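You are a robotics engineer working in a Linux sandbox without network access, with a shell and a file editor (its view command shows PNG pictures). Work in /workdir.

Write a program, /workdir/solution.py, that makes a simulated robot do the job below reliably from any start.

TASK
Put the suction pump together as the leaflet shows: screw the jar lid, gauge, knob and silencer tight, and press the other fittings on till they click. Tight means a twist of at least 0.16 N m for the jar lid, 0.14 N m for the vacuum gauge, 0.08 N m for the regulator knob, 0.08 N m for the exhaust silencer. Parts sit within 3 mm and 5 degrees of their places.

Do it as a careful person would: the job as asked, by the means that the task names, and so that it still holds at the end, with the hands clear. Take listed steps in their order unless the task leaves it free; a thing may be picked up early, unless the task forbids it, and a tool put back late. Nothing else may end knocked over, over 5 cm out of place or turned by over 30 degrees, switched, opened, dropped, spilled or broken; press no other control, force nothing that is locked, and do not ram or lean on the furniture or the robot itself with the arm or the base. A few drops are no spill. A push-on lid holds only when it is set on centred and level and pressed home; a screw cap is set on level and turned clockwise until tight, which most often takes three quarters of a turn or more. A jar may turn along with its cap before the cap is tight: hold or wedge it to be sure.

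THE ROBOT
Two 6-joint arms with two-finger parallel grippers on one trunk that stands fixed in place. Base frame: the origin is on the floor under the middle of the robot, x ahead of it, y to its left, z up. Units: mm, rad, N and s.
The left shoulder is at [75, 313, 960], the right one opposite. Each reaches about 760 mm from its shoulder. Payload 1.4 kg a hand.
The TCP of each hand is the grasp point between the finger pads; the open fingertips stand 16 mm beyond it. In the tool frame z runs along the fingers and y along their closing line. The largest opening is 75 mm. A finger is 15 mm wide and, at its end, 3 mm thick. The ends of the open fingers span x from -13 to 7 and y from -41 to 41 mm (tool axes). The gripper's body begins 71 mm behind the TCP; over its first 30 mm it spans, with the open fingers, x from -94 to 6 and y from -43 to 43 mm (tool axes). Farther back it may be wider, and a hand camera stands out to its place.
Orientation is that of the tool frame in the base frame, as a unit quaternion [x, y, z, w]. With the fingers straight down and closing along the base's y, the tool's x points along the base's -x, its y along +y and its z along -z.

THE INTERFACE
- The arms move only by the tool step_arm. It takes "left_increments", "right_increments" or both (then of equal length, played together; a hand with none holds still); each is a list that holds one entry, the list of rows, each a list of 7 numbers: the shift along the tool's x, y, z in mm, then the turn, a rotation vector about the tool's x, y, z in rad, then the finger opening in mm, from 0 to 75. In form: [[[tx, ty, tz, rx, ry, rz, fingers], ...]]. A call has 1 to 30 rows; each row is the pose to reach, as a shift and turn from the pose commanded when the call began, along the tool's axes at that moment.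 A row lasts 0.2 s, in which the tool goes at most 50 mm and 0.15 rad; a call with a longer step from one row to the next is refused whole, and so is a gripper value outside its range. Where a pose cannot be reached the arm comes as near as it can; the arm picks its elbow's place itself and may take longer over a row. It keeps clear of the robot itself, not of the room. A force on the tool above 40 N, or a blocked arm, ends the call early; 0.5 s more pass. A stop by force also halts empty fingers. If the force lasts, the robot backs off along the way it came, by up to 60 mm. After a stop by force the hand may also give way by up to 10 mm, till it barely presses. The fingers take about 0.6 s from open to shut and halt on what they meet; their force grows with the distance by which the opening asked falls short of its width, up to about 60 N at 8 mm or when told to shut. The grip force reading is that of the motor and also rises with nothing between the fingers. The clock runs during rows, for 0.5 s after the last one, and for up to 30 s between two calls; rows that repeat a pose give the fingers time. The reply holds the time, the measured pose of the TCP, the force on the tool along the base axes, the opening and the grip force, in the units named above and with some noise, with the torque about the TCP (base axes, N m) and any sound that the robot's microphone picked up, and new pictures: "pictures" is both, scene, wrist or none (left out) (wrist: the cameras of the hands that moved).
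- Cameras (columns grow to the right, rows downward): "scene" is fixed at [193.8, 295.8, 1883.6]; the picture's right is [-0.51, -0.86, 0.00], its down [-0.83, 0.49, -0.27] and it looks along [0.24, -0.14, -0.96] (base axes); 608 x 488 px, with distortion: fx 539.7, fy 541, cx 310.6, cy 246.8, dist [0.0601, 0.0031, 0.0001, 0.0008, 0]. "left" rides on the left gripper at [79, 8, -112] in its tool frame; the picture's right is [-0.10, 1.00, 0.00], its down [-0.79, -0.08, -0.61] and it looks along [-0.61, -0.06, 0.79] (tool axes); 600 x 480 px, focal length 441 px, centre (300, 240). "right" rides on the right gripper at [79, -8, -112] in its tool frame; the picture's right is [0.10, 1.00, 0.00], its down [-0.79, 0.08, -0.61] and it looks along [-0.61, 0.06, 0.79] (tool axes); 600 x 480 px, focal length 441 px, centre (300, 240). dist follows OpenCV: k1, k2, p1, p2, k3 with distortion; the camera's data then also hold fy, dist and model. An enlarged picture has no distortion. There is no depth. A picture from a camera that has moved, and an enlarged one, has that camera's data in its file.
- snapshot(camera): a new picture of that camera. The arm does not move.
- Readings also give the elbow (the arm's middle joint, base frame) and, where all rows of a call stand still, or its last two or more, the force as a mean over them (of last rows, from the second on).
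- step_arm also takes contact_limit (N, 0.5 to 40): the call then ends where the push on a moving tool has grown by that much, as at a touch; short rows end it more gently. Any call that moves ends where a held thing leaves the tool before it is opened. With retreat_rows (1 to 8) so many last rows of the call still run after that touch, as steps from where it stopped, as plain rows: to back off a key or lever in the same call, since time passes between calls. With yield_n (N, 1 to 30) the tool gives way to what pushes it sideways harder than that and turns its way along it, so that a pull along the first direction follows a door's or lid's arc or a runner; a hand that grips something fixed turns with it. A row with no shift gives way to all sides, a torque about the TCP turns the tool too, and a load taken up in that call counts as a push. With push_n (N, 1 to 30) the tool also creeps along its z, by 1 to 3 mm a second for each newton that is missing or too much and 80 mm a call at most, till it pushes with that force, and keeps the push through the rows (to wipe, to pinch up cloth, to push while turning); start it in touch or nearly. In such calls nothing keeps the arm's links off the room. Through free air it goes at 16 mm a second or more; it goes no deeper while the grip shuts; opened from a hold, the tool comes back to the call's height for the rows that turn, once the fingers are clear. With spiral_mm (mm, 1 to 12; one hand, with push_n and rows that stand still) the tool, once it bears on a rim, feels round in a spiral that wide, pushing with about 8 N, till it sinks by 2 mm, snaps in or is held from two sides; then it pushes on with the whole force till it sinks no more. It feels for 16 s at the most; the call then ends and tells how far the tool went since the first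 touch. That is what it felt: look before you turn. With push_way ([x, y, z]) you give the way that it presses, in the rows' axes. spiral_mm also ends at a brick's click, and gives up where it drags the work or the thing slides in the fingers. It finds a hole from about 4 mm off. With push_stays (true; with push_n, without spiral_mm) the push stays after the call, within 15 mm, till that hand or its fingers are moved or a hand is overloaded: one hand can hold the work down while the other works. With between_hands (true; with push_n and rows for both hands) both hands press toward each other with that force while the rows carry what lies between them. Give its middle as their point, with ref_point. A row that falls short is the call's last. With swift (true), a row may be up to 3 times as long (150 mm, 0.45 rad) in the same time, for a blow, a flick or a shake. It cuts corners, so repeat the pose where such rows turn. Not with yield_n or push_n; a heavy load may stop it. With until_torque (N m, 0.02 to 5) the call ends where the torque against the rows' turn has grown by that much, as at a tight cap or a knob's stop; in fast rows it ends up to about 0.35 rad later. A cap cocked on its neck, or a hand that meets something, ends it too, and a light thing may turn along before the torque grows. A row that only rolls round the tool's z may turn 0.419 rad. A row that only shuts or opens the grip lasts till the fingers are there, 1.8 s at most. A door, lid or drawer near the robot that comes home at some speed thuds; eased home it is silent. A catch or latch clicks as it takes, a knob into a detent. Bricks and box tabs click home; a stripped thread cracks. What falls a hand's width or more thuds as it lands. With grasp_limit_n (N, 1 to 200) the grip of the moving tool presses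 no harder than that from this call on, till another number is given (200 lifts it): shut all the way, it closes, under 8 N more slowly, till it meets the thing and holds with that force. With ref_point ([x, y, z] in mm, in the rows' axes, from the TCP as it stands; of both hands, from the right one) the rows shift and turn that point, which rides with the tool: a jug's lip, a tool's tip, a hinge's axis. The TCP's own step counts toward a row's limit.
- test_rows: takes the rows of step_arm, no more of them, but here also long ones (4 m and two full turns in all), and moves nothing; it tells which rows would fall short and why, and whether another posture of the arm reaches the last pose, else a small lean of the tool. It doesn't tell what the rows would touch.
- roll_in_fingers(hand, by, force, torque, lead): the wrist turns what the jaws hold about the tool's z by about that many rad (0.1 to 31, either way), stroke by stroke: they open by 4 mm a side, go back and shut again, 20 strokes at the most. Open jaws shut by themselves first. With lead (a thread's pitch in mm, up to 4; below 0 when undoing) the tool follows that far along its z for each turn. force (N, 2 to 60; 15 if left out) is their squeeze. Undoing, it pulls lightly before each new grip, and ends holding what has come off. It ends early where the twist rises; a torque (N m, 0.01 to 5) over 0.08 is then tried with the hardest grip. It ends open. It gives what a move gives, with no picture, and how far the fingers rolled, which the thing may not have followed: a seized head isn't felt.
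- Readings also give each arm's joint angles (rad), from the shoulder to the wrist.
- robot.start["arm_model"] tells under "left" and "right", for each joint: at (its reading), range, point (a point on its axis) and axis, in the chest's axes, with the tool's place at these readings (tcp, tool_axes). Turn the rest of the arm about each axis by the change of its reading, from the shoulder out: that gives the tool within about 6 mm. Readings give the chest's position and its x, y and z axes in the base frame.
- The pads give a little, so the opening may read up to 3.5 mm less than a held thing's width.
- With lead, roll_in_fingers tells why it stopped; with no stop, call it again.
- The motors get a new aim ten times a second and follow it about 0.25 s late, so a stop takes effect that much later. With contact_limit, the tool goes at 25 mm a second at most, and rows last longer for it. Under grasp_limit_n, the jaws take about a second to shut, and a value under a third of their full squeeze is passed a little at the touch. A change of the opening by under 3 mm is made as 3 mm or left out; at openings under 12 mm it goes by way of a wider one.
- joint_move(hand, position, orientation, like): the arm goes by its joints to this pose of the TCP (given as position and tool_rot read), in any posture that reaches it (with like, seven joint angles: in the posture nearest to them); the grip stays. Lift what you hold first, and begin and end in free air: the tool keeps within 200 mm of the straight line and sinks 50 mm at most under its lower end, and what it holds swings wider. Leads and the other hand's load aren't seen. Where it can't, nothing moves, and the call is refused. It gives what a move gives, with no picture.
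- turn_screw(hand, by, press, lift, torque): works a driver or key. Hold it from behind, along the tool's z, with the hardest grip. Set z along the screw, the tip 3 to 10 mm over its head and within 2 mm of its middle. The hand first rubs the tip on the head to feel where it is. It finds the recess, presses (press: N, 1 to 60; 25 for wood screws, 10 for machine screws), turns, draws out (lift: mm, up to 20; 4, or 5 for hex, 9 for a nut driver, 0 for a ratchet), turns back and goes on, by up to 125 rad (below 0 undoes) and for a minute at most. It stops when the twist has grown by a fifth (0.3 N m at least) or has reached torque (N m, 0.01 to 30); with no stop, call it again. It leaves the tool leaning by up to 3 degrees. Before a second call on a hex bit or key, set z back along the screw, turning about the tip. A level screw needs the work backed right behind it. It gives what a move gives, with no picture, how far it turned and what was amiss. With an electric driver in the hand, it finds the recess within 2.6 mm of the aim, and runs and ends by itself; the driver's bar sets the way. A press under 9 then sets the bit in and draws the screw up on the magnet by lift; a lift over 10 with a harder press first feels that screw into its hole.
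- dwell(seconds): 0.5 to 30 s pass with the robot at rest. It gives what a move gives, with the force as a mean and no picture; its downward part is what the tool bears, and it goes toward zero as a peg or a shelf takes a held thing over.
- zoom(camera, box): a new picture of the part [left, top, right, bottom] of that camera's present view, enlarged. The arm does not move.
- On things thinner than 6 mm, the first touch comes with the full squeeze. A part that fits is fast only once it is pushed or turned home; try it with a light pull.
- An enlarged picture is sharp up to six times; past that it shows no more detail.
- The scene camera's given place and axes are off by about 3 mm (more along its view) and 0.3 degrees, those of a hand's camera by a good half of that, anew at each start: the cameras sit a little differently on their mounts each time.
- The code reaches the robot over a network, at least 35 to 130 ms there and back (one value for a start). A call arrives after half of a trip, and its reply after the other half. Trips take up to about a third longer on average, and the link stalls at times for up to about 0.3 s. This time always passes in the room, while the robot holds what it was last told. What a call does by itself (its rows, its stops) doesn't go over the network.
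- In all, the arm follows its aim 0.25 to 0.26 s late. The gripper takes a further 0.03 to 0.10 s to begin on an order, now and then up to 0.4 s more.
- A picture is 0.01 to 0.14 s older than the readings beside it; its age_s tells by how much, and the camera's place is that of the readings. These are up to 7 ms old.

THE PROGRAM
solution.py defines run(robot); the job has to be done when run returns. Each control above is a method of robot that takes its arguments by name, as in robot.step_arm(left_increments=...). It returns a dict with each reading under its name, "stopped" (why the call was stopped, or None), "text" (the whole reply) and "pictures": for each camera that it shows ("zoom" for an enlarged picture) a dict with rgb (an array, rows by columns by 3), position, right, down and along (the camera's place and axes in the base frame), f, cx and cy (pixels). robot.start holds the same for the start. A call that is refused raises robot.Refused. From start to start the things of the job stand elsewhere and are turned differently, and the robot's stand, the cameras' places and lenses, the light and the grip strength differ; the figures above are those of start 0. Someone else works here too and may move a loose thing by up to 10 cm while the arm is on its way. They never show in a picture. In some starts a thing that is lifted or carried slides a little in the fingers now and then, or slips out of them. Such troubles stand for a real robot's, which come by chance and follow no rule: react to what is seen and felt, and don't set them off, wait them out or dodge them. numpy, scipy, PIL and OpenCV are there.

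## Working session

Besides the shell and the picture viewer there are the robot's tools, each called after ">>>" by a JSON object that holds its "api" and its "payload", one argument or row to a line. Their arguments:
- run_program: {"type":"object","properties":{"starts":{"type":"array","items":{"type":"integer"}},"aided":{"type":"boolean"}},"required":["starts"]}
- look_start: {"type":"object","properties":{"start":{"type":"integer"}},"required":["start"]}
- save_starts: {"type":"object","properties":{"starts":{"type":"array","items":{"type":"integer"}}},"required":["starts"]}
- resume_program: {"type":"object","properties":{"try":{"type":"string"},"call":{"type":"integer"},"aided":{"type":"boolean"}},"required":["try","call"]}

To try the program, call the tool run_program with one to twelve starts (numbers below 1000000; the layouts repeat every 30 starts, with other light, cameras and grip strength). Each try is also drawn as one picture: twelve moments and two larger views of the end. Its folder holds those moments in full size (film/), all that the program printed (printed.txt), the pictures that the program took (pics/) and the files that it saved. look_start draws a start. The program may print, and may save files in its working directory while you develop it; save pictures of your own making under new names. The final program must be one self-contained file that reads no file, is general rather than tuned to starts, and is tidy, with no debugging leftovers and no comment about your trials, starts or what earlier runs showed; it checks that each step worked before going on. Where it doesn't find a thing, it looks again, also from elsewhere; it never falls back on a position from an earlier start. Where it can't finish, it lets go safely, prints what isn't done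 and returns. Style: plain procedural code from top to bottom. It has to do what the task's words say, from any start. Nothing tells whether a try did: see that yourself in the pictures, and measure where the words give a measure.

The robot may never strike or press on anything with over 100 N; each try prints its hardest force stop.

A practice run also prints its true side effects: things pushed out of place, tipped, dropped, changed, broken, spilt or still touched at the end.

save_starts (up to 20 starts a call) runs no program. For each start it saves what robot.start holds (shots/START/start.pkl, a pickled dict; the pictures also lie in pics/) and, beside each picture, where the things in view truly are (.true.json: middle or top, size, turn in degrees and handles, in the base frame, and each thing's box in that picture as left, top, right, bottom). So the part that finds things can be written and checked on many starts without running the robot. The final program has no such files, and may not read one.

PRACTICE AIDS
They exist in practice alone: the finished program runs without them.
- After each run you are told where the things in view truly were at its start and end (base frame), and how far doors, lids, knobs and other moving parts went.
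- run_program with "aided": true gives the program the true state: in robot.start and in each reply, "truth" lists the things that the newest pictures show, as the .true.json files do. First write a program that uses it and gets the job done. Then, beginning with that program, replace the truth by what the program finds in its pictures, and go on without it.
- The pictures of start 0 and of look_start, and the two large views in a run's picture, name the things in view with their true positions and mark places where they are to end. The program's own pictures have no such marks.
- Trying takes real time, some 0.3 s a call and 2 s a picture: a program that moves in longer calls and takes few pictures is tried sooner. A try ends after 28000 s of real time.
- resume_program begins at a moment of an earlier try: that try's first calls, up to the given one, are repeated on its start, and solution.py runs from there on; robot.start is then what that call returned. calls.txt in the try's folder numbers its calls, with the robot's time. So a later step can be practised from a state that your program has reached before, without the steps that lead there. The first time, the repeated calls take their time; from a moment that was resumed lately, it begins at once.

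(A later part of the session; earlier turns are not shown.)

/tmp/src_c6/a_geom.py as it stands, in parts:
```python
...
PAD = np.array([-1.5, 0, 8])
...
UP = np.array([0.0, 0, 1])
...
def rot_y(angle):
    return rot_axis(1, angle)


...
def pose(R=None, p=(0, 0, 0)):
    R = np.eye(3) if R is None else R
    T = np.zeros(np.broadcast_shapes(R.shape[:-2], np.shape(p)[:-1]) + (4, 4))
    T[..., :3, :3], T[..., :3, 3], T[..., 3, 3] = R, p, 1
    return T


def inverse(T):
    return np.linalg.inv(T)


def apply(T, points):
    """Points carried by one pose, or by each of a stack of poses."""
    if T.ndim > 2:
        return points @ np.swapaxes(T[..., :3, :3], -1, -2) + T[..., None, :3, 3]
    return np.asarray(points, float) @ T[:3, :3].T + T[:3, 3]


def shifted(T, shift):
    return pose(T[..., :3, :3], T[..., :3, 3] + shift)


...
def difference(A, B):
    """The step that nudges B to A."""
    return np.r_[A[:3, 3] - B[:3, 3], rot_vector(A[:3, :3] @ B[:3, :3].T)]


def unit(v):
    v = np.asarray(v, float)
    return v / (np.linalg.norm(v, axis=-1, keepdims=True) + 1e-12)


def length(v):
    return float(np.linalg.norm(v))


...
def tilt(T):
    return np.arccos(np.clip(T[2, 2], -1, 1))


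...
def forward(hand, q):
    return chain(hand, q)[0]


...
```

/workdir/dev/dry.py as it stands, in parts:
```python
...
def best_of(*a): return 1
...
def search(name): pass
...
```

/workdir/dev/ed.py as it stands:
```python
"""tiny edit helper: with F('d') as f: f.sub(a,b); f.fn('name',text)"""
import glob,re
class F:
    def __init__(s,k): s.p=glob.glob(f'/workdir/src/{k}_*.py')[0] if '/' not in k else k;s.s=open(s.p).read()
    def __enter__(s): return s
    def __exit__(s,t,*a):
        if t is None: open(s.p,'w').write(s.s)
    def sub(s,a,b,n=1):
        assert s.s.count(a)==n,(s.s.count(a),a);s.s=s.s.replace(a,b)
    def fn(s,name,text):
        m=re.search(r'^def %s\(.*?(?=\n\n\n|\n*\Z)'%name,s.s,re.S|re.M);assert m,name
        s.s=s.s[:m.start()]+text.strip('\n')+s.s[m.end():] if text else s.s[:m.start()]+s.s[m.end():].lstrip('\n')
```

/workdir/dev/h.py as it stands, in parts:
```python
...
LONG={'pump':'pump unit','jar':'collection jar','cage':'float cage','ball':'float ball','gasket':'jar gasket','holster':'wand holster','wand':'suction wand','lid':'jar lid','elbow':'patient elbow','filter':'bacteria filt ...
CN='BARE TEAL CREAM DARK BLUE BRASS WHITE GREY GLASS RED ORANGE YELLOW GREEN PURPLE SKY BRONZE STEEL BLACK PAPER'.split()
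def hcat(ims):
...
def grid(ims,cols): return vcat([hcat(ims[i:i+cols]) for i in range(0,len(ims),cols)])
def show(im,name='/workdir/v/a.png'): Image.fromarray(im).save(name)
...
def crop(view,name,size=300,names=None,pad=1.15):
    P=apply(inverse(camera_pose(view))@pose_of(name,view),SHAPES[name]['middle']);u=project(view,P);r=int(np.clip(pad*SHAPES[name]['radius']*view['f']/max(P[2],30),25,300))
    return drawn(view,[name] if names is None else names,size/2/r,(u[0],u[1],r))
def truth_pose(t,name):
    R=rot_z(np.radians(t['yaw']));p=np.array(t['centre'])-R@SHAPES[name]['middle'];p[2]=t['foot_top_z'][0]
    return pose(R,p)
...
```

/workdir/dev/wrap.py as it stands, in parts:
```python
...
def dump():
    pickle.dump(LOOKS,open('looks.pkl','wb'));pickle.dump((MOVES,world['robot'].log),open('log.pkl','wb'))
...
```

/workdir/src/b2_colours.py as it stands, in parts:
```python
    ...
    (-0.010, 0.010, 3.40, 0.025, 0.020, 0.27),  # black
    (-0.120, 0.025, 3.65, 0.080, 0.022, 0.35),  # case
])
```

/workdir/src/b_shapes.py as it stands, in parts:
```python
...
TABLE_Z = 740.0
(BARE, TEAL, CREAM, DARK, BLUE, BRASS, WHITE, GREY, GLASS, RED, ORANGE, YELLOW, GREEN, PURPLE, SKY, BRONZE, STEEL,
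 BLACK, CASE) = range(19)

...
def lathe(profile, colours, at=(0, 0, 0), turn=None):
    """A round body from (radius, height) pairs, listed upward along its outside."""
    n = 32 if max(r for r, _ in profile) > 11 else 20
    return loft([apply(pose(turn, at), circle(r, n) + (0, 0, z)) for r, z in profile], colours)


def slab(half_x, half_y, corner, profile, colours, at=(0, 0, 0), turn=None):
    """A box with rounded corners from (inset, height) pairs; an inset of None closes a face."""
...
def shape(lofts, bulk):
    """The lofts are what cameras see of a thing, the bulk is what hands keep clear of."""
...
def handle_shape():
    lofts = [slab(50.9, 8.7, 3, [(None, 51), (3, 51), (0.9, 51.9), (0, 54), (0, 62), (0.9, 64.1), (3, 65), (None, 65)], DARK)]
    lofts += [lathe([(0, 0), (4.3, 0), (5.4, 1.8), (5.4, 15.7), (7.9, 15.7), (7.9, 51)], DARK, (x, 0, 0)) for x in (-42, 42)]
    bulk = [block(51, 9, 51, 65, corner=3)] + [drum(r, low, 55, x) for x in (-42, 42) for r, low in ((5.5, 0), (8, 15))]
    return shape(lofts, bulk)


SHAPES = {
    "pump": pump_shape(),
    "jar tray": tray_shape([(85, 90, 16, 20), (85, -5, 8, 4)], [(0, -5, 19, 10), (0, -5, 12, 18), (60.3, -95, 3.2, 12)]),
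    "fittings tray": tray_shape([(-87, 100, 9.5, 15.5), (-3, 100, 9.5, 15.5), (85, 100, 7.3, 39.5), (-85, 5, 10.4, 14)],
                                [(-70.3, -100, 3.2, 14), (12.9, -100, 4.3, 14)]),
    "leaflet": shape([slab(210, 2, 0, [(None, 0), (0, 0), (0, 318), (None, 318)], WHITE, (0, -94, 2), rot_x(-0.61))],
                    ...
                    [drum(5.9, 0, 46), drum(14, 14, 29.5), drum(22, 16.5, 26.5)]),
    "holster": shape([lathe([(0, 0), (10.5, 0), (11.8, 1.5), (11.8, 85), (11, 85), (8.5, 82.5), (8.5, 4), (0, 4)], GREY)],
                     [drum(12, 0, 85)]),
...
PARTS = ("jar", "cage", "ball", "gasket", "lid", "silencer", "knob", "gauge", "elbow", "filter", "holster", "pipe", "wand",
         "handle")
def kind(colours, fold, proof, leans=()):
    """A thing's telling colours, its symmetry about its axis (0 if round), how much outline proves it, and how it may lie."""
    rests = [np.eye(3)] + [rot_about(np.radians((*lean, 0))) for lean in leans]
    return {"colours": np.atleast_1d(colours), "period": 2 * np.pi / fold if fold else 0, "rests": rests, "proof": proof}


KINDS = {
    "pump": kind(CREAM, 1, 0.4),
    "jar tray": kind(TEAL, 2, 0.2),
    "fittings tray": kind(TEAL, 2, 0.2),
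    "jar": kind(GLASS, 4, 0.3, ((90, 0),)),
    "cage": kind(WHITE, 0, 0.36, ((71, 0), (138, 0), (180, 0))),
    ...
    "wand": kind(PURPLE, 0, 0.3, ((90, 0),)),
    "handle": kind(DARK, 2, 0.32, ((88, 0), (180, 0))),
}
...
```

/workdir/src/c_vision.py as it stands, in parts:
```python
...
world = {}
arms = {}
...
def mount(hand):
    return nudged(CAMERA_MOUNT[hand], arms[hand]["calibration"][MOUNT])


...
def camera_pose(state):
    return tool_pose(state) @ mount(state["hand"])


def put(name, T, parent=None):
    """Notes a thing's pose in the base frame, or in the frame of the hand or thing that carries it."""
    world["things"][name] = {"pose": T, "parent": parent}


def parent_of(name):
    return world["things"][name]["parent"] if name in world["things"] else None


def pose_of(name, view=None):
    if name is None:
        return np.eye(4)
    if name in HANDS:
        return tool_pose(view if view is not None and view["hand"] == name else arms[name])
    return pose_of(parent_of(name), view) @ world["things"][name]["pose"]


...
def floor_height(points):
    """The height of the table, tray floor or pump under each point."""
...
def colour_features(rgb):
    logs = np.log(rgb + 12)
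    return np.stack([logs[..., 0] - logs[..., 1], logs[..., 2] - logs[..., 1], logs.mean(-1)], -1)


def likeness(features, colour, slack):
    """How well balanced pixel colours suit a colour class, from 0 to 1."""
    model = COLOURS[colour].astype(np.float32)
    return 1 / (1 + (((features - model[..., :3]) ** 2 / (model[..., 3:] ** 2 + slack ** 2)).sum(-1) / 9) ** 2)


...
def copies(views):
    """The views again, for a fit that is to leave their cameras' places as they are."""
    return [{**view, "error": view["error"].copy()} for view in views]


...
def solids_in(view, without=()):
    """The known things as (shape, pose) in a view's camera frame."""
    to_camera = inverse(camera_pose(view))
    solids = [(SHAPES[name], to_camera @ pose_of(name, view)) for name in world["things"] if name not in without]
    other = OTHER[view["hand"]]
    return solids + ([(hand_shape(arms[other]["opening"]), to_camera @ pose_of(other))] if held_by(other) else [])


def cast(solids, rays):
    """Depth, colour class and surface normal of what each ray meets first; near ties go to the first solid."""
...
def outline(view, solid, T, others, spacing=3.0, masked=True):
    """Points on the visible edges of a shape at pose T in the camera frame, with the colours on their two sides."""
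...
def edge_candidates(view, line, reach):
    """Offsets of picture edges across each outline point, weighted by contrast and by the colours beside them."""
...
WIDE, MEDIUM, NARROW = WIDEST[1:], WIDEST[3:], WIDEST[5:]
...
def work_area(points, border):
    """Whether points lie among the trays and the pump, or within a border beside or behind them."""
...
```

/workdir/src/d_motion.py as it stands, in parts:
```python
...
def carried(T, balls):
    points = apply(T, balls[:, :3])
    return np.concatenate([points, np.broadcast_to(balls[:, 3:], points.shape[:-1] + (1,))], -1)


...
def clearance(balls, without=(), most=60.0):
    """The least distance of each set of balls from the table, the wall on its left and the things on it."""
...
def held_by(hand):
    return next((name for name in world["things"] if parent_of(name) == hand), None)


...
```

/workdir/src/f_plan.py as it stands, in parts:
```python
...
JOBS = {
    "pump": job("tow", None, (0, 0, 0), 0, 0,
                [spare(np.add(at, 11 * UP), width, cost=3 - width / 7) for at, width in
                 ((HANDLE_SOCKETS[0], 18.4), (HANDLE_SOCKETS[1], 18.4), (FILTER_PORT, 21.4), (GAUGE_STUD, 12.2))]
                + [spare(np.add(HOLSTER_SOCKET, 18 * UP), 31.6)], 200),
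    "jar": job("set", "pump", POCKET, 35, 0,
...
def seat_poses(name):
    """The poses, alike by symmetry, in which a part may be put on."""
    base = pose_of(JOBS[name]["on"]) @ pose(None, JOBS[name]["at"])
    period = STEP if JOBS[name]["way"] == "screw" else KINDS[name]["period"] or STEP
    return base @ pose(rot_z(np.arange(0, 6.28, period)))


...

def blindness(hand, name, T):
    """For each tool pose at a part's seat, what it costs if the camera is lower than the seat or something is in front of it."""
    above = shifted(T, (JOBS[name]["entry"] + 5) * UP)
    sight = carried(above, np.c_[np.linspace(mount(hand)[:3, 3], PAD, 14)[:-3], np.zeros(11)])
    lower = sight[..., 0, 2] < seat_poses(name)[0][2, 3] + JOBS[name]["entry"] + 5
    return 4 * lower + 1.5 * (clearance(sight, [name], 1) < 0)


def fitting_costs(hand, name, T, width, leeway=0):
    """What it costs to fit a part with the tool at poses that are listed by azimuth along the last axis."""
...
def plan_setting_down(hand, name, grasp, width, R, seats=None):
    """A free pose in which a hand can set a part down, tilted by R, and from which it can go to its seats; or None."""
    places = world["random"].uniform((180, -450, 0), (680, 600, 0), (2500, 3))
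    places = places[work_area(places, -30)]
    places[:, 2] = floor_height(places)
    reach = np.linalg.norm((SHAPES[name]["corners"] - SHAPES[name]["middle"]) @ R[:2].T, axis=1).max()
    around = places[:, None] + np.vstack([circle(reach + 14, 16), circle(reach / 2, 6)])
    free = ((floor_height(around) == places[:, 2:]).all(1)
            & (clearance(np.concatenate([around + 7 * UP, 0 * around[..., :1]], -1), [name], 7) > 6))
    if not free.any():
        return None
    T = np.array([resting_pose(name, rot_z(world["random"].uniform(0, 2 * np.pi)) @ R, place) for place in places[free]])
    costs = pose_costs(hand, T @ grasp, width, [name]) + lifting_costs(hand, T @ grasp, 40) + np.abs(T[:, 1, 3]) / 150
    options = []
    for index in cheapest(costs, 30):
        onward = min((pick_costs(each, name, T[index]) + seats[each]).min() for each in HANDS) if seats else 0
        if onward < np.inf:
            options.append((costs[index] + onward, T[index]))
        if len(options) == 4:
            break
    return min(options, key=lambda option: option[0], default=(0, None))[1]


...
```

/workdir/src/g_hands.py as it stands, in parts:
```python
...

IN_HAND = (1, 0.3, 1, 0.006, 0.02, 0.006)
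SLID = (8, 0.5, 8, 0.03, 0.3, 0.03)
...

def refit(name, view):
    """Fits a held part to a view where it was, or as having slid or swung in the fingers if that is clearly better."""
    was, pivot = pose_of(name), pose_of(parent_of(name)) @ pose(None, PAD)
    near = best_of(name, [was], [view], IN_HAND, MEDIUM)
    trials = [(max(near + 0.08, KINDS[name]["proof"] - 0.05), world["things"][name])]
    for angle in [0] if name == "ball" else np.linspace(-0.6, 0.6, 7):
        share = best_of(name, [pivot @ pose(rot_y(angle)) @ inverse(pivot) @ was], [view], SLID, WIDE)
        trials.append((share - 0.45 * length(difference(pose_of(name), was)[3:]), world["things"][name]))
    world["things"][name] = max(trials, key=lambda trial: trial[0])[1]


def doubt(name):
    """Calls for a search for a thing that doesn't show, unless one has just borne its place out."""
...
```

View /workdir/v/a.png

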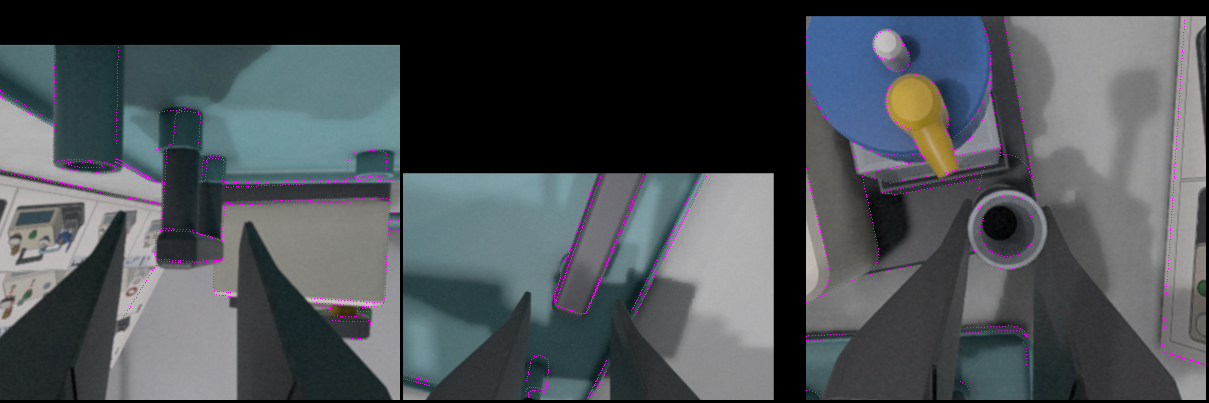

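```bash
cd /workdir && cat > /tmp/a.py <<'E'
exec(open('/workdir/dev/h.py').read())
import re,collections
D=collections.defaultdict(list)
for d in sorted(glob.glob('/workdir/runs/03[5-9]*')):
    M,log=pickle.load(open(d+'/log.pkl','rb'));by={m['n']:m for m in M};now=None
    for l in open(d+'/o.txt'):
        m=re.search(r'== (\w+) (\w+)',l)
        if m: now=m.groups()
        m=re.search(r'#(\d+) took',l)
        if m and now and now[1]=='None' and int(m[1])+1 in by:
            k=int(m[1])+1;v=by[k];h=v['hand'];dz=forward(h,v['q'])[2,3]-forward(h,v['q0'])[2,3]
            tr=[(t['foot_top_z'][1]) for kk in (k-1,k) for t in log[kk][2]['truth'] if t['name']==('jar tray' if now[0] in 'jar cage ball gasket lid elbow holster' else 'fittings tray')]
            D[now[0]].append((round(dz),round(log[k][2][h+'_wrist_force'][2]),d[-10:-8]+'_'+d[-2:]+':%d'%k,int(tr[1]-tr[0]) if len(tr)==2 else None))
for n,v in D.items(): v.sort();print(n,len(v),'med',v[len(v)//2][0],[x for x in v[:3]],[x for x in v[3:] if x[3]])
E
python /tmp/a.py
```

```text
jar 21 med 40 [(32, -2, '37_31:86', 0), (33, -3, '37_36:106', 0), (35, -2, '36_33:107', 0)] []
cage 18 med 44 [(35, -2, '35_41:115', 0), (35, -2, '37_35:106', None), (36, -2, '35_34:113', 0)] []
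ball 17 med 44 [(40, -2, '36_33:153', 0), (40, -1, '37_31:129', 0), (41, -2, '35_34:140', 0)] []
gasket 17 med 44 [(42, -2, '35_41:156', 0), (42, -1, '36_33:172', 0), (43, -2, '37_36:180', 0)] []
lid 19 med 44 [(39, -2, '35_41:182', 0), (40, -1, '35_34:195', 0), (42, -2, '36_33:197', 0)] []
silencer 21 med 44 [(39, -2, '35_41:226', 0), (41, -2, '37_36:269', 0), (41, -2, '38_39:508', 0)] []
knob 23 med 44 [(32, -2, '37_38:276', 0), (38, -2, '37_36:317', 0), (39, -1, '35_41:285', 0)] []
gauge 23 med 42 [(30, -3, '37_35:446', 0), (35, -1, '37_38:352', 0), (39, -3, '38_39:778', 0)] []
elbow 28 med 45 [(40, -2, '37_36:454', None), (42, -2, '37_31:472', None), (43, -2, '39_47:423', 0)] []
filter 20 med 44 [(37, -2, '36_33:453', 0), (37, -2, '37_38:427', 0), (38, -2, '35_41:480', 0)] []
holster 25 med 43 [(34, -2, '36_33:476', 0), (35, -2, '37_31:533', 0), (36, -2, '35_41:503', 0)] []
pipe 25 med 45 [(42, -2, '35_41:524', 0), (42, -2, '38_39:1408', 0), (42, -1, '37_31:617', 0)] []
wand 17 med 43 [(36, -2, '35_41:557', 0), (37, -1, '37_31:652', 0), (39, -2, '36_37:788', 0)] []
handle 23 med 42 [(32, -1, '37_38:511', 0), (33, -2, '37_31:674', 0), (34, -5, '39_49:611', 35)] []
```

```bash
cd /workdir && cat > dev/col2.py <<'E'
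"""gathers pixel colours per thing and colour class from saved looks"""
exec(open('/workdir/dev/h.py').read())
import collections
D=collections.defaultdict(list);rng=np.random.default_rng(0)
uv=np.stack(np.meshgrid(np.arange(2,600,4),np.arange(2,480,4)),-1)
for d in sorted(glob.glob('/workdir/runs/03[5679]*/looks.pkl')):
    for k,(v,b,(w,a),n,tr) in pickle.load(open(d,'rb')).items():
        world.clear();world.update(w);arms.update(a);im=v['image'].astype(np.float32)
        F=colour_features(cv2.GaussianBlur(im,(0,0),1.2))[2::4,2::4];rays=np.c_[(uv.reshape(-1,2)-v['c'])/v['f'],np.ones(uv.size//2)]
        names=list(w['things']);S=[({**s,'colour':s['colour']+100*(i+1)},T) for i,(s,T) in enumerate(solids_in(v))]
        c=cast(S,rays)[1].reshape(uv.shape[:2])
        for x in np.unique(c):
            if x//100>len(names): continue
            m=cv2.erode(((c==x)&v['clear'][2::4,2::4]).astype(np.uint8),np.ones((3,3),np.uint8))>0
            if x==0:
                C=camera_pose(v);r=rays@C[:3,:3].T;P=C[:3,3]+r*((TABLE_Z-C[2,3])/r[:,2])[:,None];m&=(work_area(P,60)&(r[:,2]<0)).reshape(m.shape)
            if m.sum()>10: D[names[x//100-1] if x else 'table',x%100].append(F[m][rng.integers(m.sum(),size=30)])
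pickle.dump({k:np.array(v) for k,v in D.items()},open('/workdir/data/colours.pkl','wb'))
E
python dev/col2.py; cat > /tmp/b.py <<'E'
exec(open('/workdir/dev/h.py').read())
D=pickle.load(open('/workdir/data/colours.pkl','rb'));np.set_printoptions(precision=3)
for (n,c),F in sorted(D.items(),key=lambda x:x[0][1]):
    f=F.reshape(-1,3);lo,m,hi=np.percentile(f,[16,50,84],axis=0);l=likeness(F,c,0.025).mean(1)
    print(CN[c],n,len(F),m,(hi-lo)/2,'like %.2f p10 %.2f | %.2f'%(l.mean(),np.percentile(l,10),likeness(F,c,0.004).mean()))
E
python /tmp/b.py
```

```text
Traceback (most recent call last):
  File "/workdir/dev/col2.py", line 18, in <module>
    pickle.dump({k:np.array(v) for k,v in D.items()},open('/workdir/data/colours.pkl','wb'))
                                                     ~~~~^^^^^^^^^^^^^^^^^^^^^^^^^^^^^^^^^^
FileNotFoundError: [Errno 2] No such file or directory: '/workdir/data/colours.pkl'
Traceback (most recent call last):
  File "/tmp/b.py", line 2, in <module>
    D=pickle.load(open('/workdir/data/colours.pkl','rb'));np.set_printoptions(precision=3)
                  ~~~~^^^^^^^^^^^^^^^^^^^^^^^^^^^^^^^^^^
FileNotFoundError: [Errno 2] No such file or directory: '/workdir/data/colours.pkl'
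```

```bash
cd /workdir && mkdir -p data && python dev/col2.py && python /tmp/b.py; cat dev/rb.py
```

```text
BARE table 1129 [-0.003 -0.     4.659] [0.006 0.006 0.185] like 0.98 p10 0.95 | 0.93
TEAL jar tray 547 [-0.338  0.039  4.237] [0.025 0.006 0.238] like 0.96 p10 0.90 | 0.94
TEAL fittings tray 630 [-0.319  0.038  4.384] [0.03  0.006 0.276] like 0.94 p10 0.89 | 0.92
CREAM pump 882 [ 0.038 -0.045  4.606] [0.013 0.009 0.379] like 0.94 p10 0.89 | 0.89
DARK pump 802 [-0.014  0.037  3.459] [0.021 0.025 0.374] like 0.91 p10 0.81 | 0.86
DARK handle 448 [-0.043  0.048  3.545] [0.068 0.015 0.341] like 0.72 p10 0.47 | 0.62
BLUE pump 391 [-0.248  0.351  3.676] [0.135 0.106 0.327] like 0.79 p10 0.57 | 0.77
BLUE lid 488 [-0.363  0.414  3.824] [0.106 0.068 0.302] like 0.93 p10 0.83 | 0.92
BLUE pipe 99 [-0.426  0.459  3.55 ] [0.131 0.076 0.317] like 0.86 p10 0.70 | 0.85
BRASS pump 183 [ 0.247 -0.829  3.847] [0.017 0.073 0.237] like 0.96 p10 0.92 | 0.96
BRASS gauge 39 [ 0.225 -0.83   3.609] [0.183 0.194 0.347] like 0.70 p10 0.02 | 0.68
WHITE leaflet 916 [ 0.023 -0.004  4.685] [0.014 0.023 0.275] like 0.84 p10 0.73 | 0.63
WHITE cage 215 [0.026 0.001 4.162] [0.017 0.013 0.569] like 0.78 p10 0.45 | 0.63
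WHITE pipe 183 [0.015 0.001 4.321] [0.026 0.015 0.327] like 0.81 p10 0.40 | 0.59
WHITE filter 404 [0.025 0.007 4.78 ] [0.008 0.007 0.371] like 0.97 p10 0.92 | 0.91
WHITE lid 199 [-0.008  0.049  4.125] [0.04  0.067 0.39 ] like 0.51 p10 0.18 | 0.29
WHITE gauge 291 [0.028 0.008 4.904] [0.011 0.007 0.375] like 0.91 p10 0.81 | 0.81
GREY holster 323 [-0.045  0.047  4.012] [0.025 0.013 0.246] like 0.92 p10 0.78 | 0.83
GLASS jar 648 [-0.029  0.054  4.361] [0.013 0.014 0.218] like 0.89 p10 0.82 | 0.78
RED ball 56 [ 0.776 -0.056  3.539] [0.152 0.035 0.392] like 0.76 p10 0.59 | 0.74
ORANGE gasket 124 [ 0.567 -0.49   3.675] [0.034 0.067 0.383] like 0.79 p10 0.54 | 0.79
YELLOW elbow 319 [ 0.19  -0.833  3.919] [0.038 0.208 0.346] like 0.91 p10 0.82 | 0.90
GREEN knob 391 [-0.508 -0.375  3.794] [0.139 0.073 0.328] like 0.86 p10 0.70 | 0.85
GREEN filter 14 [-0.481 -0.351  3.461] [0.094 0.081 0.138] like 0.80 p10 0.35 | 0.79
PURPLE wand 174 [0.117 0.393 3.905] [0.048 0.048 0.145] like 0.88 p10 0.71 | 0.88
SKY pipe 298 [-0.184  0.112  4.421] [0.022 0.014 0.374] like 0.92 p10 0.80 | 0.88
BRONZE silencer 353 [ 0.278 -0.673  3.87 ] [0.024 0.058 0.23 ] like 0.93 p10 0.81 | 0.93
STEEL silencer 149 [ 0.025 -0.041  4.13 ] [0.027 0.038 0.295] like 0.80 p10 0.49 | 0.71
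PAPER gauge 317 [-0.03   0.023  3.446] [0.102 0.03  0.191] like 0.90 p10 0.80 | 0.84
"""rb.py RUN..: in-hand refit, recorded against present code"""
exec(open('/workdir/dev/h.py').read())
import copy
_b=best_of;S=[]
def best_of(*a): S.append(_b(*a));return S[-1]
def err(n,tr):
    G=truth_pose(tr['pump unit'],'pump');G[2,3]=TABLE_Z;T=G@inverse(pose_of('pump'))@pose_of(n);t=tr[LONG[n]]
    return length(apply(T,SHAPES[n]['middle'])-t['centre']),(n!='ball')*abs(np.degrees(tilt(T))-t['tilt'])
N=0;t0=time.time()
for d in sorted(sum([glob.glob(f'/workdir/runs/{a}*/looks.pkl') for a in sys.argv[1:]],[])):
    for k,(v,(w0,a0),(w,a),n,tr) in pickle.load(open(d,'rb')).items():
        world.clear();world.update(w);arms.update(a)
        if held_by(v['hand'])!=n or n not in PARTS: continue
        old=err(n,tr);v['image']=v['image'].astype(np.float32);world['things'][n]=w0['things'][n];S.clear();T=pose_of(n);refit(n,v);mv=np.degrees(length(difference(T,pose_of(n))[3:]));new=err(n,tr);N+=1
        if max(old[1],new[1])>4.5 or abs(old[0]-new[0])>2 or mv>6: print(d.split('/')[3],k,n,'old %.0fmm %.0fdeg'%old,'new %.0fmm %.0fdeg'%new,'%.2f %.2f'%(S[0],max(S[1:])),'moved %.0f'%mv)
print(N,'%.1f s each'%((time.time()-t0)/N))
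```

```bash
cd /workdir && df -h . | tail -1 && cat > /tmp/e1.py <<'E'
exec(open('/workdir/dev/ed.py').read())
with F('b') as f:
    f.sub(" BLACK, CASE) = range(19)"," BLACK, CASE, SLATE) = range(20)")
    f.sub("(3, 65), (None, 65)], DARK)]","(3, 65), (None, 65)], SLATE)]")
    f.sub("(7.9, 51)], DARK, (x, 0, 0))","(7.9, 51)], SLATE, (x, 0, 0))")
    f.sub('"handle": kind(DARK,','"handle": kind(SLATE,')
with F('b2') as f:
    f.sub("0.35),  # case\n","0.35),  # case\n    (-0.050, 0.046, 3.55, 0.060, 0.016, 0.35),  # slate\n")
with F('g') as f:
    f.fn('refit','''
def refit(name, views):
    """Fits a held part to views where it was, or as having slid or swung in the fingers if that is clearly better.

    Returns whether it seems to have slid.
    """
    hand = parent_of(name)
    was, pivot = world["things"][name]["pose"], pose(None, PAD)
    share, wanted = fit(copies(views), {name: IN_HAND}, NARROW if arms[hand]["seen"] else MEDIUM, steady=True)[name]
    trials = [(max(share + 0.08, KINDS[name]["proof"] - 0.05), False, world["things"][name])]
    for angle in [0] if name == "ball" else np.linspace(-0.6, 0.6, 7):
        put(name, pivot @ pose(rot_y(angle)) @ inverse(pivot) @ was, hand)
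        share, count = fit(copies(views), {name: SLID}, WIDE, steady=True)[name]
        swung = length(difference(world["things"][name]["pose"], was)[3:])
        trials.append((share * min(count / (wanted + 1), 1) - 0.45 * swung, True, world["things"][name]))
    _, slid, world["things"][name] = max(trials, key=lambda trial: trial[0])
    return slid
''')
with F('/workdir/dev/h.py') as f: f.sub("BLACK PAPER'","BLACK CASE SLATE'")
E
python /tmp/e1.py; cat > dev/rb.py <<'E'
"""rb.py k RUN..: in-hand refit in sequence, recorded against present code"""
exec(open('/workdir/dev/h.py').read())
_b=fit;S=[]
def fit(v,s,*a,**k): r=_b(v,s,*a,**k);S.append(list(r.values())[0]);return r
def err(n,tr):
    G=truth_pose(tr['pump unit'],'pump');G[2,3]=TABLE_Z;T=G@inverse(pose_of('pump'))@pose_of(n);t=tr[LONG[n]]
    return length(apply(T,SHAPES[n]['middle'])-t['centre']),(n!='ball')*abs(np.degrees(tilt(T))-t['tilt'])
E=[];t0=time.time()
for d in sorted(sum([glob.glob(f'/workdir/runs/{a}*/looks.pkl') for a in sys.argv[2:]],[]))[int(sys.argv[1])::2]:
    prev=None
    for k,(v,(w0,a0),(w,a),n,tr) in pickle.load(open(d,'rb')).items():
        world.clear();world.update(w);arms.update(a);h=v['hand']
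        if held_by(h)!=n or n not in PARTS: continue
        old=err(n,tr);v['image']=v['image'].astype(np.float32);rec=w['things'][n]['pose'].copy()
        arms[h]['seen']=prev is not None and np.allclose(prev[0],w0['things'][n]['pose'])
        put(n,prev[1] if arms[h]['seen'] else w0['things'][n]['pose'],h);S.clear();T=pose_of(n);sl=refit(n,[v]);mv=difference(T,pose_of(n));new=err(n,tr);E.append(old+new);prev=rec,world['things'][n]['pose']
        if max(old[1],new[1])>4.5 or abs(old[0]-new[0])>2 or sl: print(d.split('/')[3][1:].replace('start',''),k,n,'old %.0fmm %.0fd'%old,'new %.0fmm %.0fd'%new,'%.2f/%d'%S[0],'%.2f/%d'%max(S[1:]),'SLID %.0fmm %.0fd'%(length(mv[:3]),np.degrees(length(mv[3:]))) if sl else '','' if arms[h]['seen'] else 'first')
print(len(E),np.minimum(E,5).mean(0))
E
export OMP_NUM_THREADS=1 OPENBLAS_NUM_THREADS=1; time (python dev/rb.py 0 035 036 037 038 039 > /tmp/r0 & python dev/rb.py 1 035 036 037 038 039 >/tmp/r1; wait); sort /tmp/r0 /tmp/r1
```

```text
/dev/vda        252G   14G   68G  18% /
298 [1.66 0.69 1.69 0.69]
313 [1.81 0.79 1.77 0.74]
35_41 228 silencer old 3mm 0d new 3mm 0d 0.29/160 0.50/156 SLID 3mm 7d first
35_41 505 holster old 3mm 0d new 5mm 7d 0.40/159 0.52/158  first
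35_41 507 holster old 3mm 1d new 4mm 8d 0.55/157 0.55/155  
36_33 133 cage old 2mm 6d new 2mm 6d 0.32/333 0.42/311  first
37_31 535 holster old 0mm 0d new 0mm 0d 0.48/130 0.85/140 SLID 23mm 1d first
37_35 448 gauge old 6mm 4d new 1mm 0d 0.08/278 0.41/279 SLID 8mm 1d first
37_35 490 gauge old 4mm 5d new 1mm 0d 0.35/271 0.35/271  
37_35 762 handle old 13mm 21d new 1mm 1d 0.31/197 0.76/175 SLID 17mm 21d first
37_35 764 handle old 12mm 22d new 1mm 1d 0.76/172 0.75/172  
37_35 771 handle old 10mm 21d new 1mm 1d 0.75/174 0.76/174  
38_39 1436 pipe old 2mm 0d new 2mm 0d 0.31/145 0.62/144 SLID 18mm 19d 
38_39 1444 pipe old 6mm 8d new 6mm 8d 0.09/130 0.57/107 SLID 26mm 10d 
38_39 1468 handle old 4mm 2d new 4mm 1d 0.08/311 0.58/352 SLID 7mm 15d first
38_39 626 knob old 282mm 90d new 282mm 90d 0.00/71 0.00/31  first
38_39 628 knob old 275mm 90d new 275mm 90d 0.00/72 0.00/41  
38_39 638 knob old 280mm 89d new 280mm 89d 0.00/72 0.00/41  
38_39 650 knob old 278mm 90d new 278mm 90d 0.00/74 0.00/39  first
38_39 662 knob old 278mm 90d new 278mm 90d 0.00/74 0.00/46  first
38_39 673 knob old 278mm 90d new 278mm 90d 0.00/76 0.01/41  first
38_39 814 elbow old 5mm 5d new 5mm 5d 0.62/73 0.69/72  first
39_40 527 holster old 4mm 1d new 1mm 0d 0.44/87 0.60/88 SLID 10mm 0d first
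39_40 543 holster old 9mm 14d new 12mm 0d 0.29/135 0.52/122 SLID 13mm 1d first
39_40 546 holster old 11mm 14d new 11mm 14d 0.36/134 0.46/110  first
39_44 472 holster old 12mm 1d new 9mm 3d 0.50/155 0.51/163  
39_44 480 holster old 1mm 0d new 1mm 0d 0.44/157 0.69/145 SLID 12mm 6d 
39_47 138 ball old 2mm 0d new 2mm 0d 0.23/24 0.33/27 SLID 4mm 0d first
39_49 466 holster old 2mm 0d new 4mm 5d 0.55/151 0.60/150  first
39_49 817 handle old 1mm 3d new 14mm 1d 0.31/355 0.59/168  first
39_49 819 handle old 1mm 5d new 1mm 5d 0.41/268 0.56/183  first
real	2m16.561s
user	4m23.277s
sys	0m2.074s
```

```bash
cd /workdir && cat > /tmp/a.py <<'E'
exec(open('/workdir/dev/h.py').read())
ims=[];ims2=[]
for r,k in (('035_start41',505),('039_start49',466),('039_start40',543),('039_start49',817)):
    L=pickle.load(open(f'/workdir/runs/{r}/looks.pkl','rb'))
    v,(w0,a0),(w,a),n,tr=L[k];world.clear();world.update(w);arms.update(a);v['image']=v['image'].astype(np.float32);w['things'][n]=w0['things'][n]
    ims.append(crop(v,n,330,[n],0.8));ims2.append(crop(v,n,330,[],0.8))
show(grid(ims+ims2,4))
E
python /tmp/a.py
```

```text
(no output)
```

View /workdir/v/a.png

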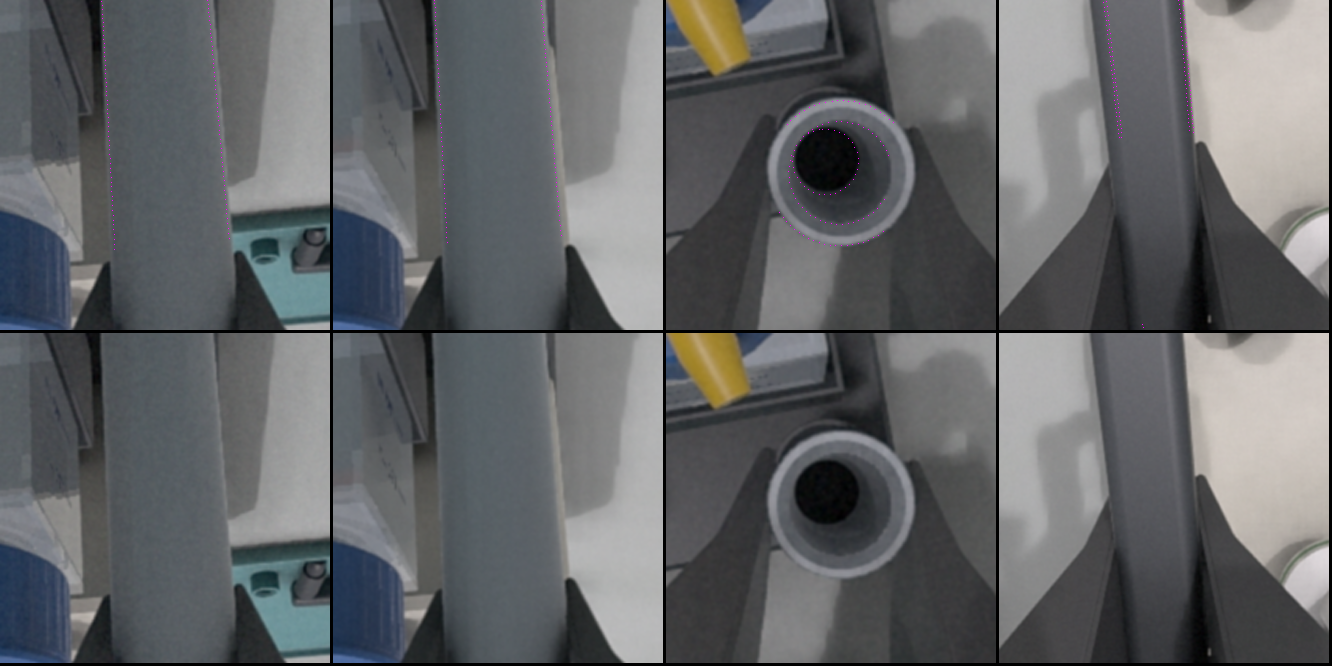

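```bash
cd /workdir && cat > dev/held.py <<'E'
exec(open('/workdir/dev/h.py').read())
import collections
D=collections.defaultdict(list)
for d in sorted(glob.glob('/workdir/runs/03[5679]*/looks.pkl')):
    for k,(v,b,(w,a),n,tr) in pickle.load(open(d,'rb')).items():
        world.clear();world.update(w);arms.update(a);h=v['hand']
        if held_by(h)!=n or n not in PARTS or abs(np.degrees(tilt(pose_of(n)))-tr[LONG[n]].get('tilt',0))>2 and n!='ball': continue
        v['image']=v['image'].astype(np.float32)
        l=outline(v,SHAPES[n],inverse(camera_pose(v))@pose_of(n,v),solids_in(v,[n]))
        if len(l['uv'])<4: continue
        o,wt=edge_candidates(v,l,3);j=wt.argmax(1);i=np.arange(len(j));mm=o[i,j]*l['points'][:,2]/v['f'];S=SHAPES[n]
        for e,m,x in zip(l['edge'],mm,wt[i,j]):
            g=sum(S['faces'][e,0]>=f for f,_ in S['groups'])-1;A,B=S['a'][e],S['b'][e];rr=round(float(np.hypot(*A[:2]))) if len(S['groups'])==1 or n=='lid' and g==0 else 'g%d'%g
            D[n,rr,*((round(A[2]),round(B[2])) if (n,g) not in(('pipe',0),('elbow',1)) else (0,0))].append((m,x))
last=None
for key in sorted(D,key=lambda k:(k[0],k[2],k[3],str(k[1]))):
    x=np.array(D[key])
    if len(x)<200: continue
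    if key[0]!=last: print('\n'+key[0],end=': ');last=key[0]
    g=x[x[:,1]>0.25];print('r%s z%d-%d %+.2f w%.2f n%d|'%(*key[1:],np.median(g[:,0]) if len(g) else 9,x[:,1].mean(),len(x)/30),end=' ')
E
python dev/held.py
```

```text
cage: r11 z0-0 -0.08 w0.73 n14| r12 z2-2 +0.06 w0.63 n30| r12 z2-30 +0.00 w0.61 n26| r17 z30-30 +0.55 w0.47 n17| r20 z33-33 +0.13 w0.38 n8| r24 z36-36 -0.16 w0.77 n42| r12 z38-38 +0.04 w0.39 n28| r24 z38-38 -0.02 w0.84 n85| r11 z48-48 +0.12 w0.47 n44| r12 z48-48 -0.35 w0.38 n27| 
elbow: rg0 z0-0 -0.01 w0.79 n21| rg1 z0-0 -0.05 w0.78 n41| rg0 z0-24 +0.11 w0.77 n7| rg0 z24-24 +0.09 w0.71 n29| 
filter: r22 z16-16 -0.11 w0.48 n56| r22 z20-20 +0.02 w0.64 n60| r22 z20-24 +0.32 w0.05 n7| r22 z24-24 +0.23 w0.62 n61| r22 z26-26 -0.11 w0.69 n95| r5 z32-32 -0.02 w0.29 n10| r5 z44-44 +0.02 w0.26 n6| 
gasket: r14 z0-0 -0.21 w0.41 n38| r24 z0-0 -0.02 w0.72 n59| r14 z5-5 +0.06 w0.35 n84| r24 z5-5 -0.08 w0.60 n108| 
gauge: r11 z0-0 -0.05 w0.66 n19| r19 z12-12 +0.39 w0.68 n19| r22 z14-14 -0.03 w0.67 n56| r22 z29-29 +0.25 w0.43 n51| r20 z30-30 -0.06 w0.65 n100| r21 z30-30 -0.03 w0.75 n47| 
handle: rg1 z16-16 +0.02 w0.81 n6| rg1 z16-51 -0.06 w0.82 n48| rg2 z16-51 -0.03 w0.84 n28| rg0 z52-52 +0.20 w0.51 n27| rg0 z54-62 -0.00 w0.89 n18| rg0 z62-62 +0.01 w0.91 n29| rg0 z64-64 +0.16 w0.56 n69| rg0 z65-65 +0.05 w0.88 n10| 
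holster: r12 z2-2 -0.02 w0.74 n19| r12 z2-85 +0.06 w0.79 n124| r9 z82-82 -0.16 w0.54 n25| r11 z85-85 -0.08 w0.56 n13| r12 z85-85 +0.04 w0.54 n50| 
jar: rg0 z0-0 -0.20 w0.91 n23| rg0 z0-84 +0.09 w0.70 n80| rg0 z84-84 +0.00 w0.62 n54| rg1 z84-84 -0.01 w0.53 n45| rg1 z84-99 +0.09 w0.83 n8| rg1 z98-98 +0.07 w0.54 n52| rg1 z99-99 -0.23 w0.64 n100| 
knob: r10 z0-0 -0.11 w0.69 n27| r10 z0-12 +0.14 w0.50 n12| r12 z12-12 +0.17 w0.56 n17| r14 z14-14 +0.29 w0.49 n23| r14 z25-25 -0.07 w0.46 n27| r12 z28-28 +0.01 w0.13 n27| 
lid: r29 z0-0 -0.03 w0.58 n80| r29 z0-24 +0.37 w0.50 n12| r29 z24-24 -0.05 w0.74 n66| r27 z26-26 -0.04 w0.48 n60| rg1 z26-26 +0.11 w0.13 n10| rg2 z26-26 -0.62 w0.34 n14| rg1 z26-38 +0.13 w0.17 n22| rg2 z26-38 +0.08 w0.41 n24| rg1 z38-38 -0.10 w0.32 n15| rg2 z38-38 +0.04 w0.39 n18| 
pipe: rg0 z0-0 +0.01 w0.77 n167| rg1 z0-0 -0.11 w0.58 n8| rg2 z0-0 -0.11 w0.68 n22| rg1 z0-17 +0.11 w0.72 n8| rg2 z0-17 +0.03 w0.81 n22| rg2 z17-17 +0.10 w0.70 n22| 
silencer: r11 z0-0 -0.02 w0.78 n36| r11 z0-12 +0.02 w0.74 n19| r11 z12-12 -0.03 w0.71 n29| r13 z14-14 +0.03 w0.41 n34| r13 z14-36 -0.01 w0.81 n16| r13 z36-36 +0.02 w0.61 n30| r10 z40-40 +0.04 w0.64 n22| 
wand: r3 z2-62 +0.03 w0.79 n51| r3 z62-72 +0.04 w0.85 n14| r7 z72-120 -0.07 w0.78 n38| r7 z120-120 +0.03 w0.29 n13| r4 z124-124 -0.03 w0.16 n10| r4 z124-138 -0.04 w0.20 n28| r3 z138-138 -0.01 w0.22 n15| 
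```

```bash
cd /workdir && cat > /tmp/e1.py <<'E'
exec(open('/workdir/dev/ed.py').read())
with F('b') as f:
    f.sub("lathe([(0, 0), (10.5, 0), (11.8, 1.5), (11.8, 85), (11, 85), (8.5, 82.5), (8.5, 4), (0, 4)], GREY)]","lathe([(0, 0), (10.5, 0), (11.9, 1.5), (11.9, 85), (10.4, 85), (8.6, 82.5), (8.6, 4), (0, 4)], GREY)]")
    f.sub("slab(50.9, 8.7, 3,","slab(50.9, 8.8, 3,")
with F('g') as f:
    f.sub("IN_HAND = (1, 0.3, 1, 0.006, 0.02, 0.006)","IN_HAND = (1, 0.3, 1, 0.006, 0.008, 0.006)")
    f.sub("share * min(count / (wanted + 1), 1) - 0.45","share - 0.45")
E
python /tmp/e1.py; export OMP_NUM_THREADS=1 OPENBLAS_NUM_THREADS=1; (python dev/rb.py 0 035 036 037 038 039 > /tmp/r0 & python dev/rb.py 1 035 036 037 038 039 >/tmp/r1; wait); sort /tmp/r0 /tmp/r1 | grep -v '38_39 6.. knob'
```

```text
298 [1.66 0.69 1.64 0.64]
313 [1.81 0.79 1.7  0.65]
35_41 228 silencer old 3mm 0d new 3mm 0d 0.30/158 0.50/156 SLID 3mm 7d first
36_33 133 cage old 2mm 6d new 3mm 6d 0.33/332 0.42/311  first
36_37 435 elbow old 1mm 0d new 1mm 1d 0.58/44 0.68/46 SLID 1mm 3d 
36_37 546 elbow old 2mm 1d new 2mm 0d 0.62/50 0.76/46 SLID 2mm 4d 
37_31 535 holster old 0mm 0d new 1mm 0d 0.47/134 0.84/136 SLID 22mm 1d first
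37_31 553 holster old 2mm 1d new 2mm 1d 0.66/192 0.75/137 SLID 0mm 0d 
37_35 448 gauge old 6mm 4d new 1mm 0d 0.07/281 0.41/279 SLID 8mm 1d first
37_35 490 gauge old 4mm 5d new 1mm 0d 0.35/271 0.35/271  
37_35 762 handle old 13mm 21d new 1mm 1d 0.30/194 0.76/171 SLID 17mm 21d first
37_35 764 handle old 12mm 22d new 1mm 1d 0.74/174 0.75/173  
37_35 771 handle old 10mm 21d new 1mm 1d 0.75/175 0.75/175  
38_39 1436 pipe old 2mm 0d new 2mm 0d 0.30/147 0.62/145 SLID 18mm 19d 
38_39 1444 pipe old 6mm 8d new 6mm 8d 0.09/132 0.57/105 SLID 27mm 10d 
38_39 1468 handle old 4mm 2d new 3mm 0d 0.08/314 0.51/348 SLID 7mm 16d first
38_39 814 elbow old 5mm 5d new 4mm 1d 0.53/73 0.69/72 SLID 3mm 6d first
39_40 527 holster old 4mm 1d new 1mm 0d 0.44/87 0.61/89 SLID 9mm 0d first
39_40 543 holster old 9mm 14d new 11mm 0d 0.31/134 0.48/143 SLID 12mm 1d first
39_40 546 holster old 11mm 14d new 11mm 15d 0.36/133 0.47/132  first
39_42 593 handle old 1mm 1d new 3mm 0d 0.66/167 0.71/151  first
39_44 462 holster old 4mm 3d new 1mm 0d 0.70/146 0.63/133  first
39_44 468 holster old 6mm 3d new 1mm 0d 0.72/145 0.54/151  
39_44 472 holster old 12mm 1d new 1mm 1d 0.71/145 0.71/144  
39_47 138 ball old 2mm 0d new 2mm 0d 0.23/24 0.33/27 SLID 4mm 0d first
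39_49 817 handle old 1mm 3d new 1mm 1d 0.31/357 0.62/170 SLID 19mm 5d first
39_49 819 handle old 1mm 5d new 2mm 4d 0.41/270 0.58/167 SLID 2mm 2d first
```

```bash
cd /workdir && cat > /tmp/e1.py <<'E'
exec(open('/workdir/dev/ed.py').read())
with F('b') as f:
    f.sub("(8.6, 82.5), (8.6, 4), (0, 4)], GREY)],\n                     [drum","(8.6, 82.5), (8.6, 4), (0, 4)],\n                            [GREY] * 6 + [BLACK])], [drum")
with F('g') as f:
    f.fn('refit','''
def refit(name, view):
    """Fits a held part to a view where it was, or as having slid or swung in the fingers if that is clearly better."""
    was, pivot = pose_of(name), pose_of(parent_of(name)) @ pose(None, PAD)
    near = best_of(name, [was], [view], IN_HAND, MEDIUM)
    trials = [(max(near + 0.08, KINDS[name]["proof"] - 0.05), world["things"][name])]
    for angle in [0] if name == "ball" else np.linspace(-0.6, 0.6, 7):
        share = best_of(name, [pivot @ pose(rot_y(angle)) @ inverse(pivot) @ was], [view], SLID, WIDE)
        slip = difference(pose_of(name) @ inverse(was) @ pivot, pivot)
        trials.append((share - length(slip * (0.006, 0.006, 0.006, 0.45, 0.45, 0.45)), world["things"][name]))
    world["things"][name] = max(trials, key=lambda trial: trial[0])[1]
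''')
with F('f') as f:
    f.fn('blindness','''
def blindness(hand, name, T):
    """For each tool pose at a part's seat, what it costs if the camera is below the seat, straight over it or behind a thing."""
    above = shifted(T, (JOBS[name]["entry"] + 5) * UP)
    sight = carried(above, np.c_[np.linspace(mount(hand)[:3, 3], PAD, 14)[:-3], np.zeros(11)])
    lower = sight[..., 0, 2] < seat_poses(name)[0][2, 3] + JOBS[name]["entry"] + 5
    plumb = unit(sight[..., 0, :3] - sight[..., -1, :3])[..., 2] > 0.975
    return 4 * lower + plumb + 1.5 * (clearance(sight, [name], 1) < 0)
''')
    f.sub('''    free = ((floor_height(around) == places[:, 2:]).all(1)
''','''    free = ((floor_height(around) == places[:, 2:]).all(1) & (places[:, 2] < TABLE_Z + 10)
''')
with F('/workdir/dev/rb.py') as f:
    f.sub("sl=refit(n,[v]);mv=difference(T,pose_of(n));","refit(n,v);mv=difference(T,pose_of(n));sl=length(mv[:3])>5;")
E
python /tmp/e1.py; export OMP_NUM_THREADS=1 OPENBLAS_NUM_THREADS=1; (python dev/rb.py 0 035 036 037 038 039 > /tmp/r0 & python dev/rb.py 1 035 036 037 038 039 >/tmp/r1; wait); sort /tmp/r0 /tmp/r1 | grep -v '38_39 6.. knob\|37_35'; grep -n "leant\|out of reach" runs/03[5679]*/o.txt | cut -c1-200
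```

```text
298 [1.66 0.69 1.64 0.64]
313 [1.81 0.79 1.7  0.66]
35_41 505 holster old 3mm 0d new 3mm 0d 0.45/187 0.52/155 SLID 6mm 0d first
36_33 133 cage old 2mm 6d new 3mm 6d 0.33/332 0.42/311  first
36_37 88 jar old 1mm 0d new 1mm 0d 0.45/478 0.45/477 SLID 5mm 3d first
37_31 535 holster old 0mm 0d new 1mm 0d 0.47/134 0.84/136 SLID 22mm 1d first
38_39 1410 pipe old 3mm 2d new 3mm 1d 0.64/314 0.66/316 SLID 6mm 4d first
38_39 1436 pipe old 2mm 0d new 2mm 0d 0.30/145 0.63/144 SLID 18mm 19d 
38_39 1444 pipe old 6mm 8d new 6mm 8d 0.09/144 0.58/104 SLID 27mm 9d 
38_39 1468 handle old 4mm 2d new 3mm 0d 0.08/314 0.51/348 SLID 7mm 16d first
38_39 1518 handle old 3mm 0d new 2mm 1d 0.55/216 0.56/213 SLID 6mm 2d first
38_39 433 lid old 4mm 1d new 4mm 1d 0.36/251 0.29/239 SLID 5mm 2d first
38_39 510 silencer old 11mm 0d new 11mm 0d 0.60/165 0.61/165 SLID 7mm 0d first
38_39 814 elbow old 5mm 5d new 4mm 1d 0.53/73 0.69/72  first
39_40 527 holster old 4mm 1d new 1mm 1d 0.44/87 0.61/89 SLID 9mm 1d first
39_40 543 holster old 9mm 14d new 2mm 0d 0.40/135 0.47/139  first
39_40 546 holster old 11mm 14d new 11mm 15d 0.36/133 0.52/147  first
39_42 521 pipe old 3mm 1d new 3mm 1d 0.60/290 0.61/286 SLID 6mm 2d first
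39_42 593 handle old 1mm 1d new 3mm 0d 0.66/167 0.71/151  first
39_43 476 holster old 5mm 1d new 5mm 1d 0.43/185 0.50/149 SLID 6mm 1d first
39_44 462 holster old 4mm 3d new 1mm 0d 0.70/146 0.63/133  first
39_44 468 holster old 6mm 3d new 1mm 0d 0.72/145 0.54/151  
39_44 472 holster old 12mm 1d new 1mm 1d 0.71/146 0.71/144  
39_49 523 wand old 2mm 2d new 1mm 1d 0.71/167 0.74/166 SLID 5mm 0d first
39_49 817 handle old 1mm 3d new 1mm 1d 0.31/357 0.62/170 SLID 19mm 5d first
39_49 819 handle old 1mm 5d new 2mm 4d 0.41/270 0.58/167  first
runs/036_start37/o.txt:398:1463 #742 TEXT right hand out of reach, approached as far as the arm can: row 16 (row 16: the arm would meet the robot's body
runs/039_start43/o.txt:89: 463 #234 TEXT the right forearm leant on something, up to 14 N
runs/039_start43/o.txt:142: 804 #366 TEXT right hand out of reach, approached as far as the arm can: row 6 (row 6: the arm would meet the robot's body; 
```

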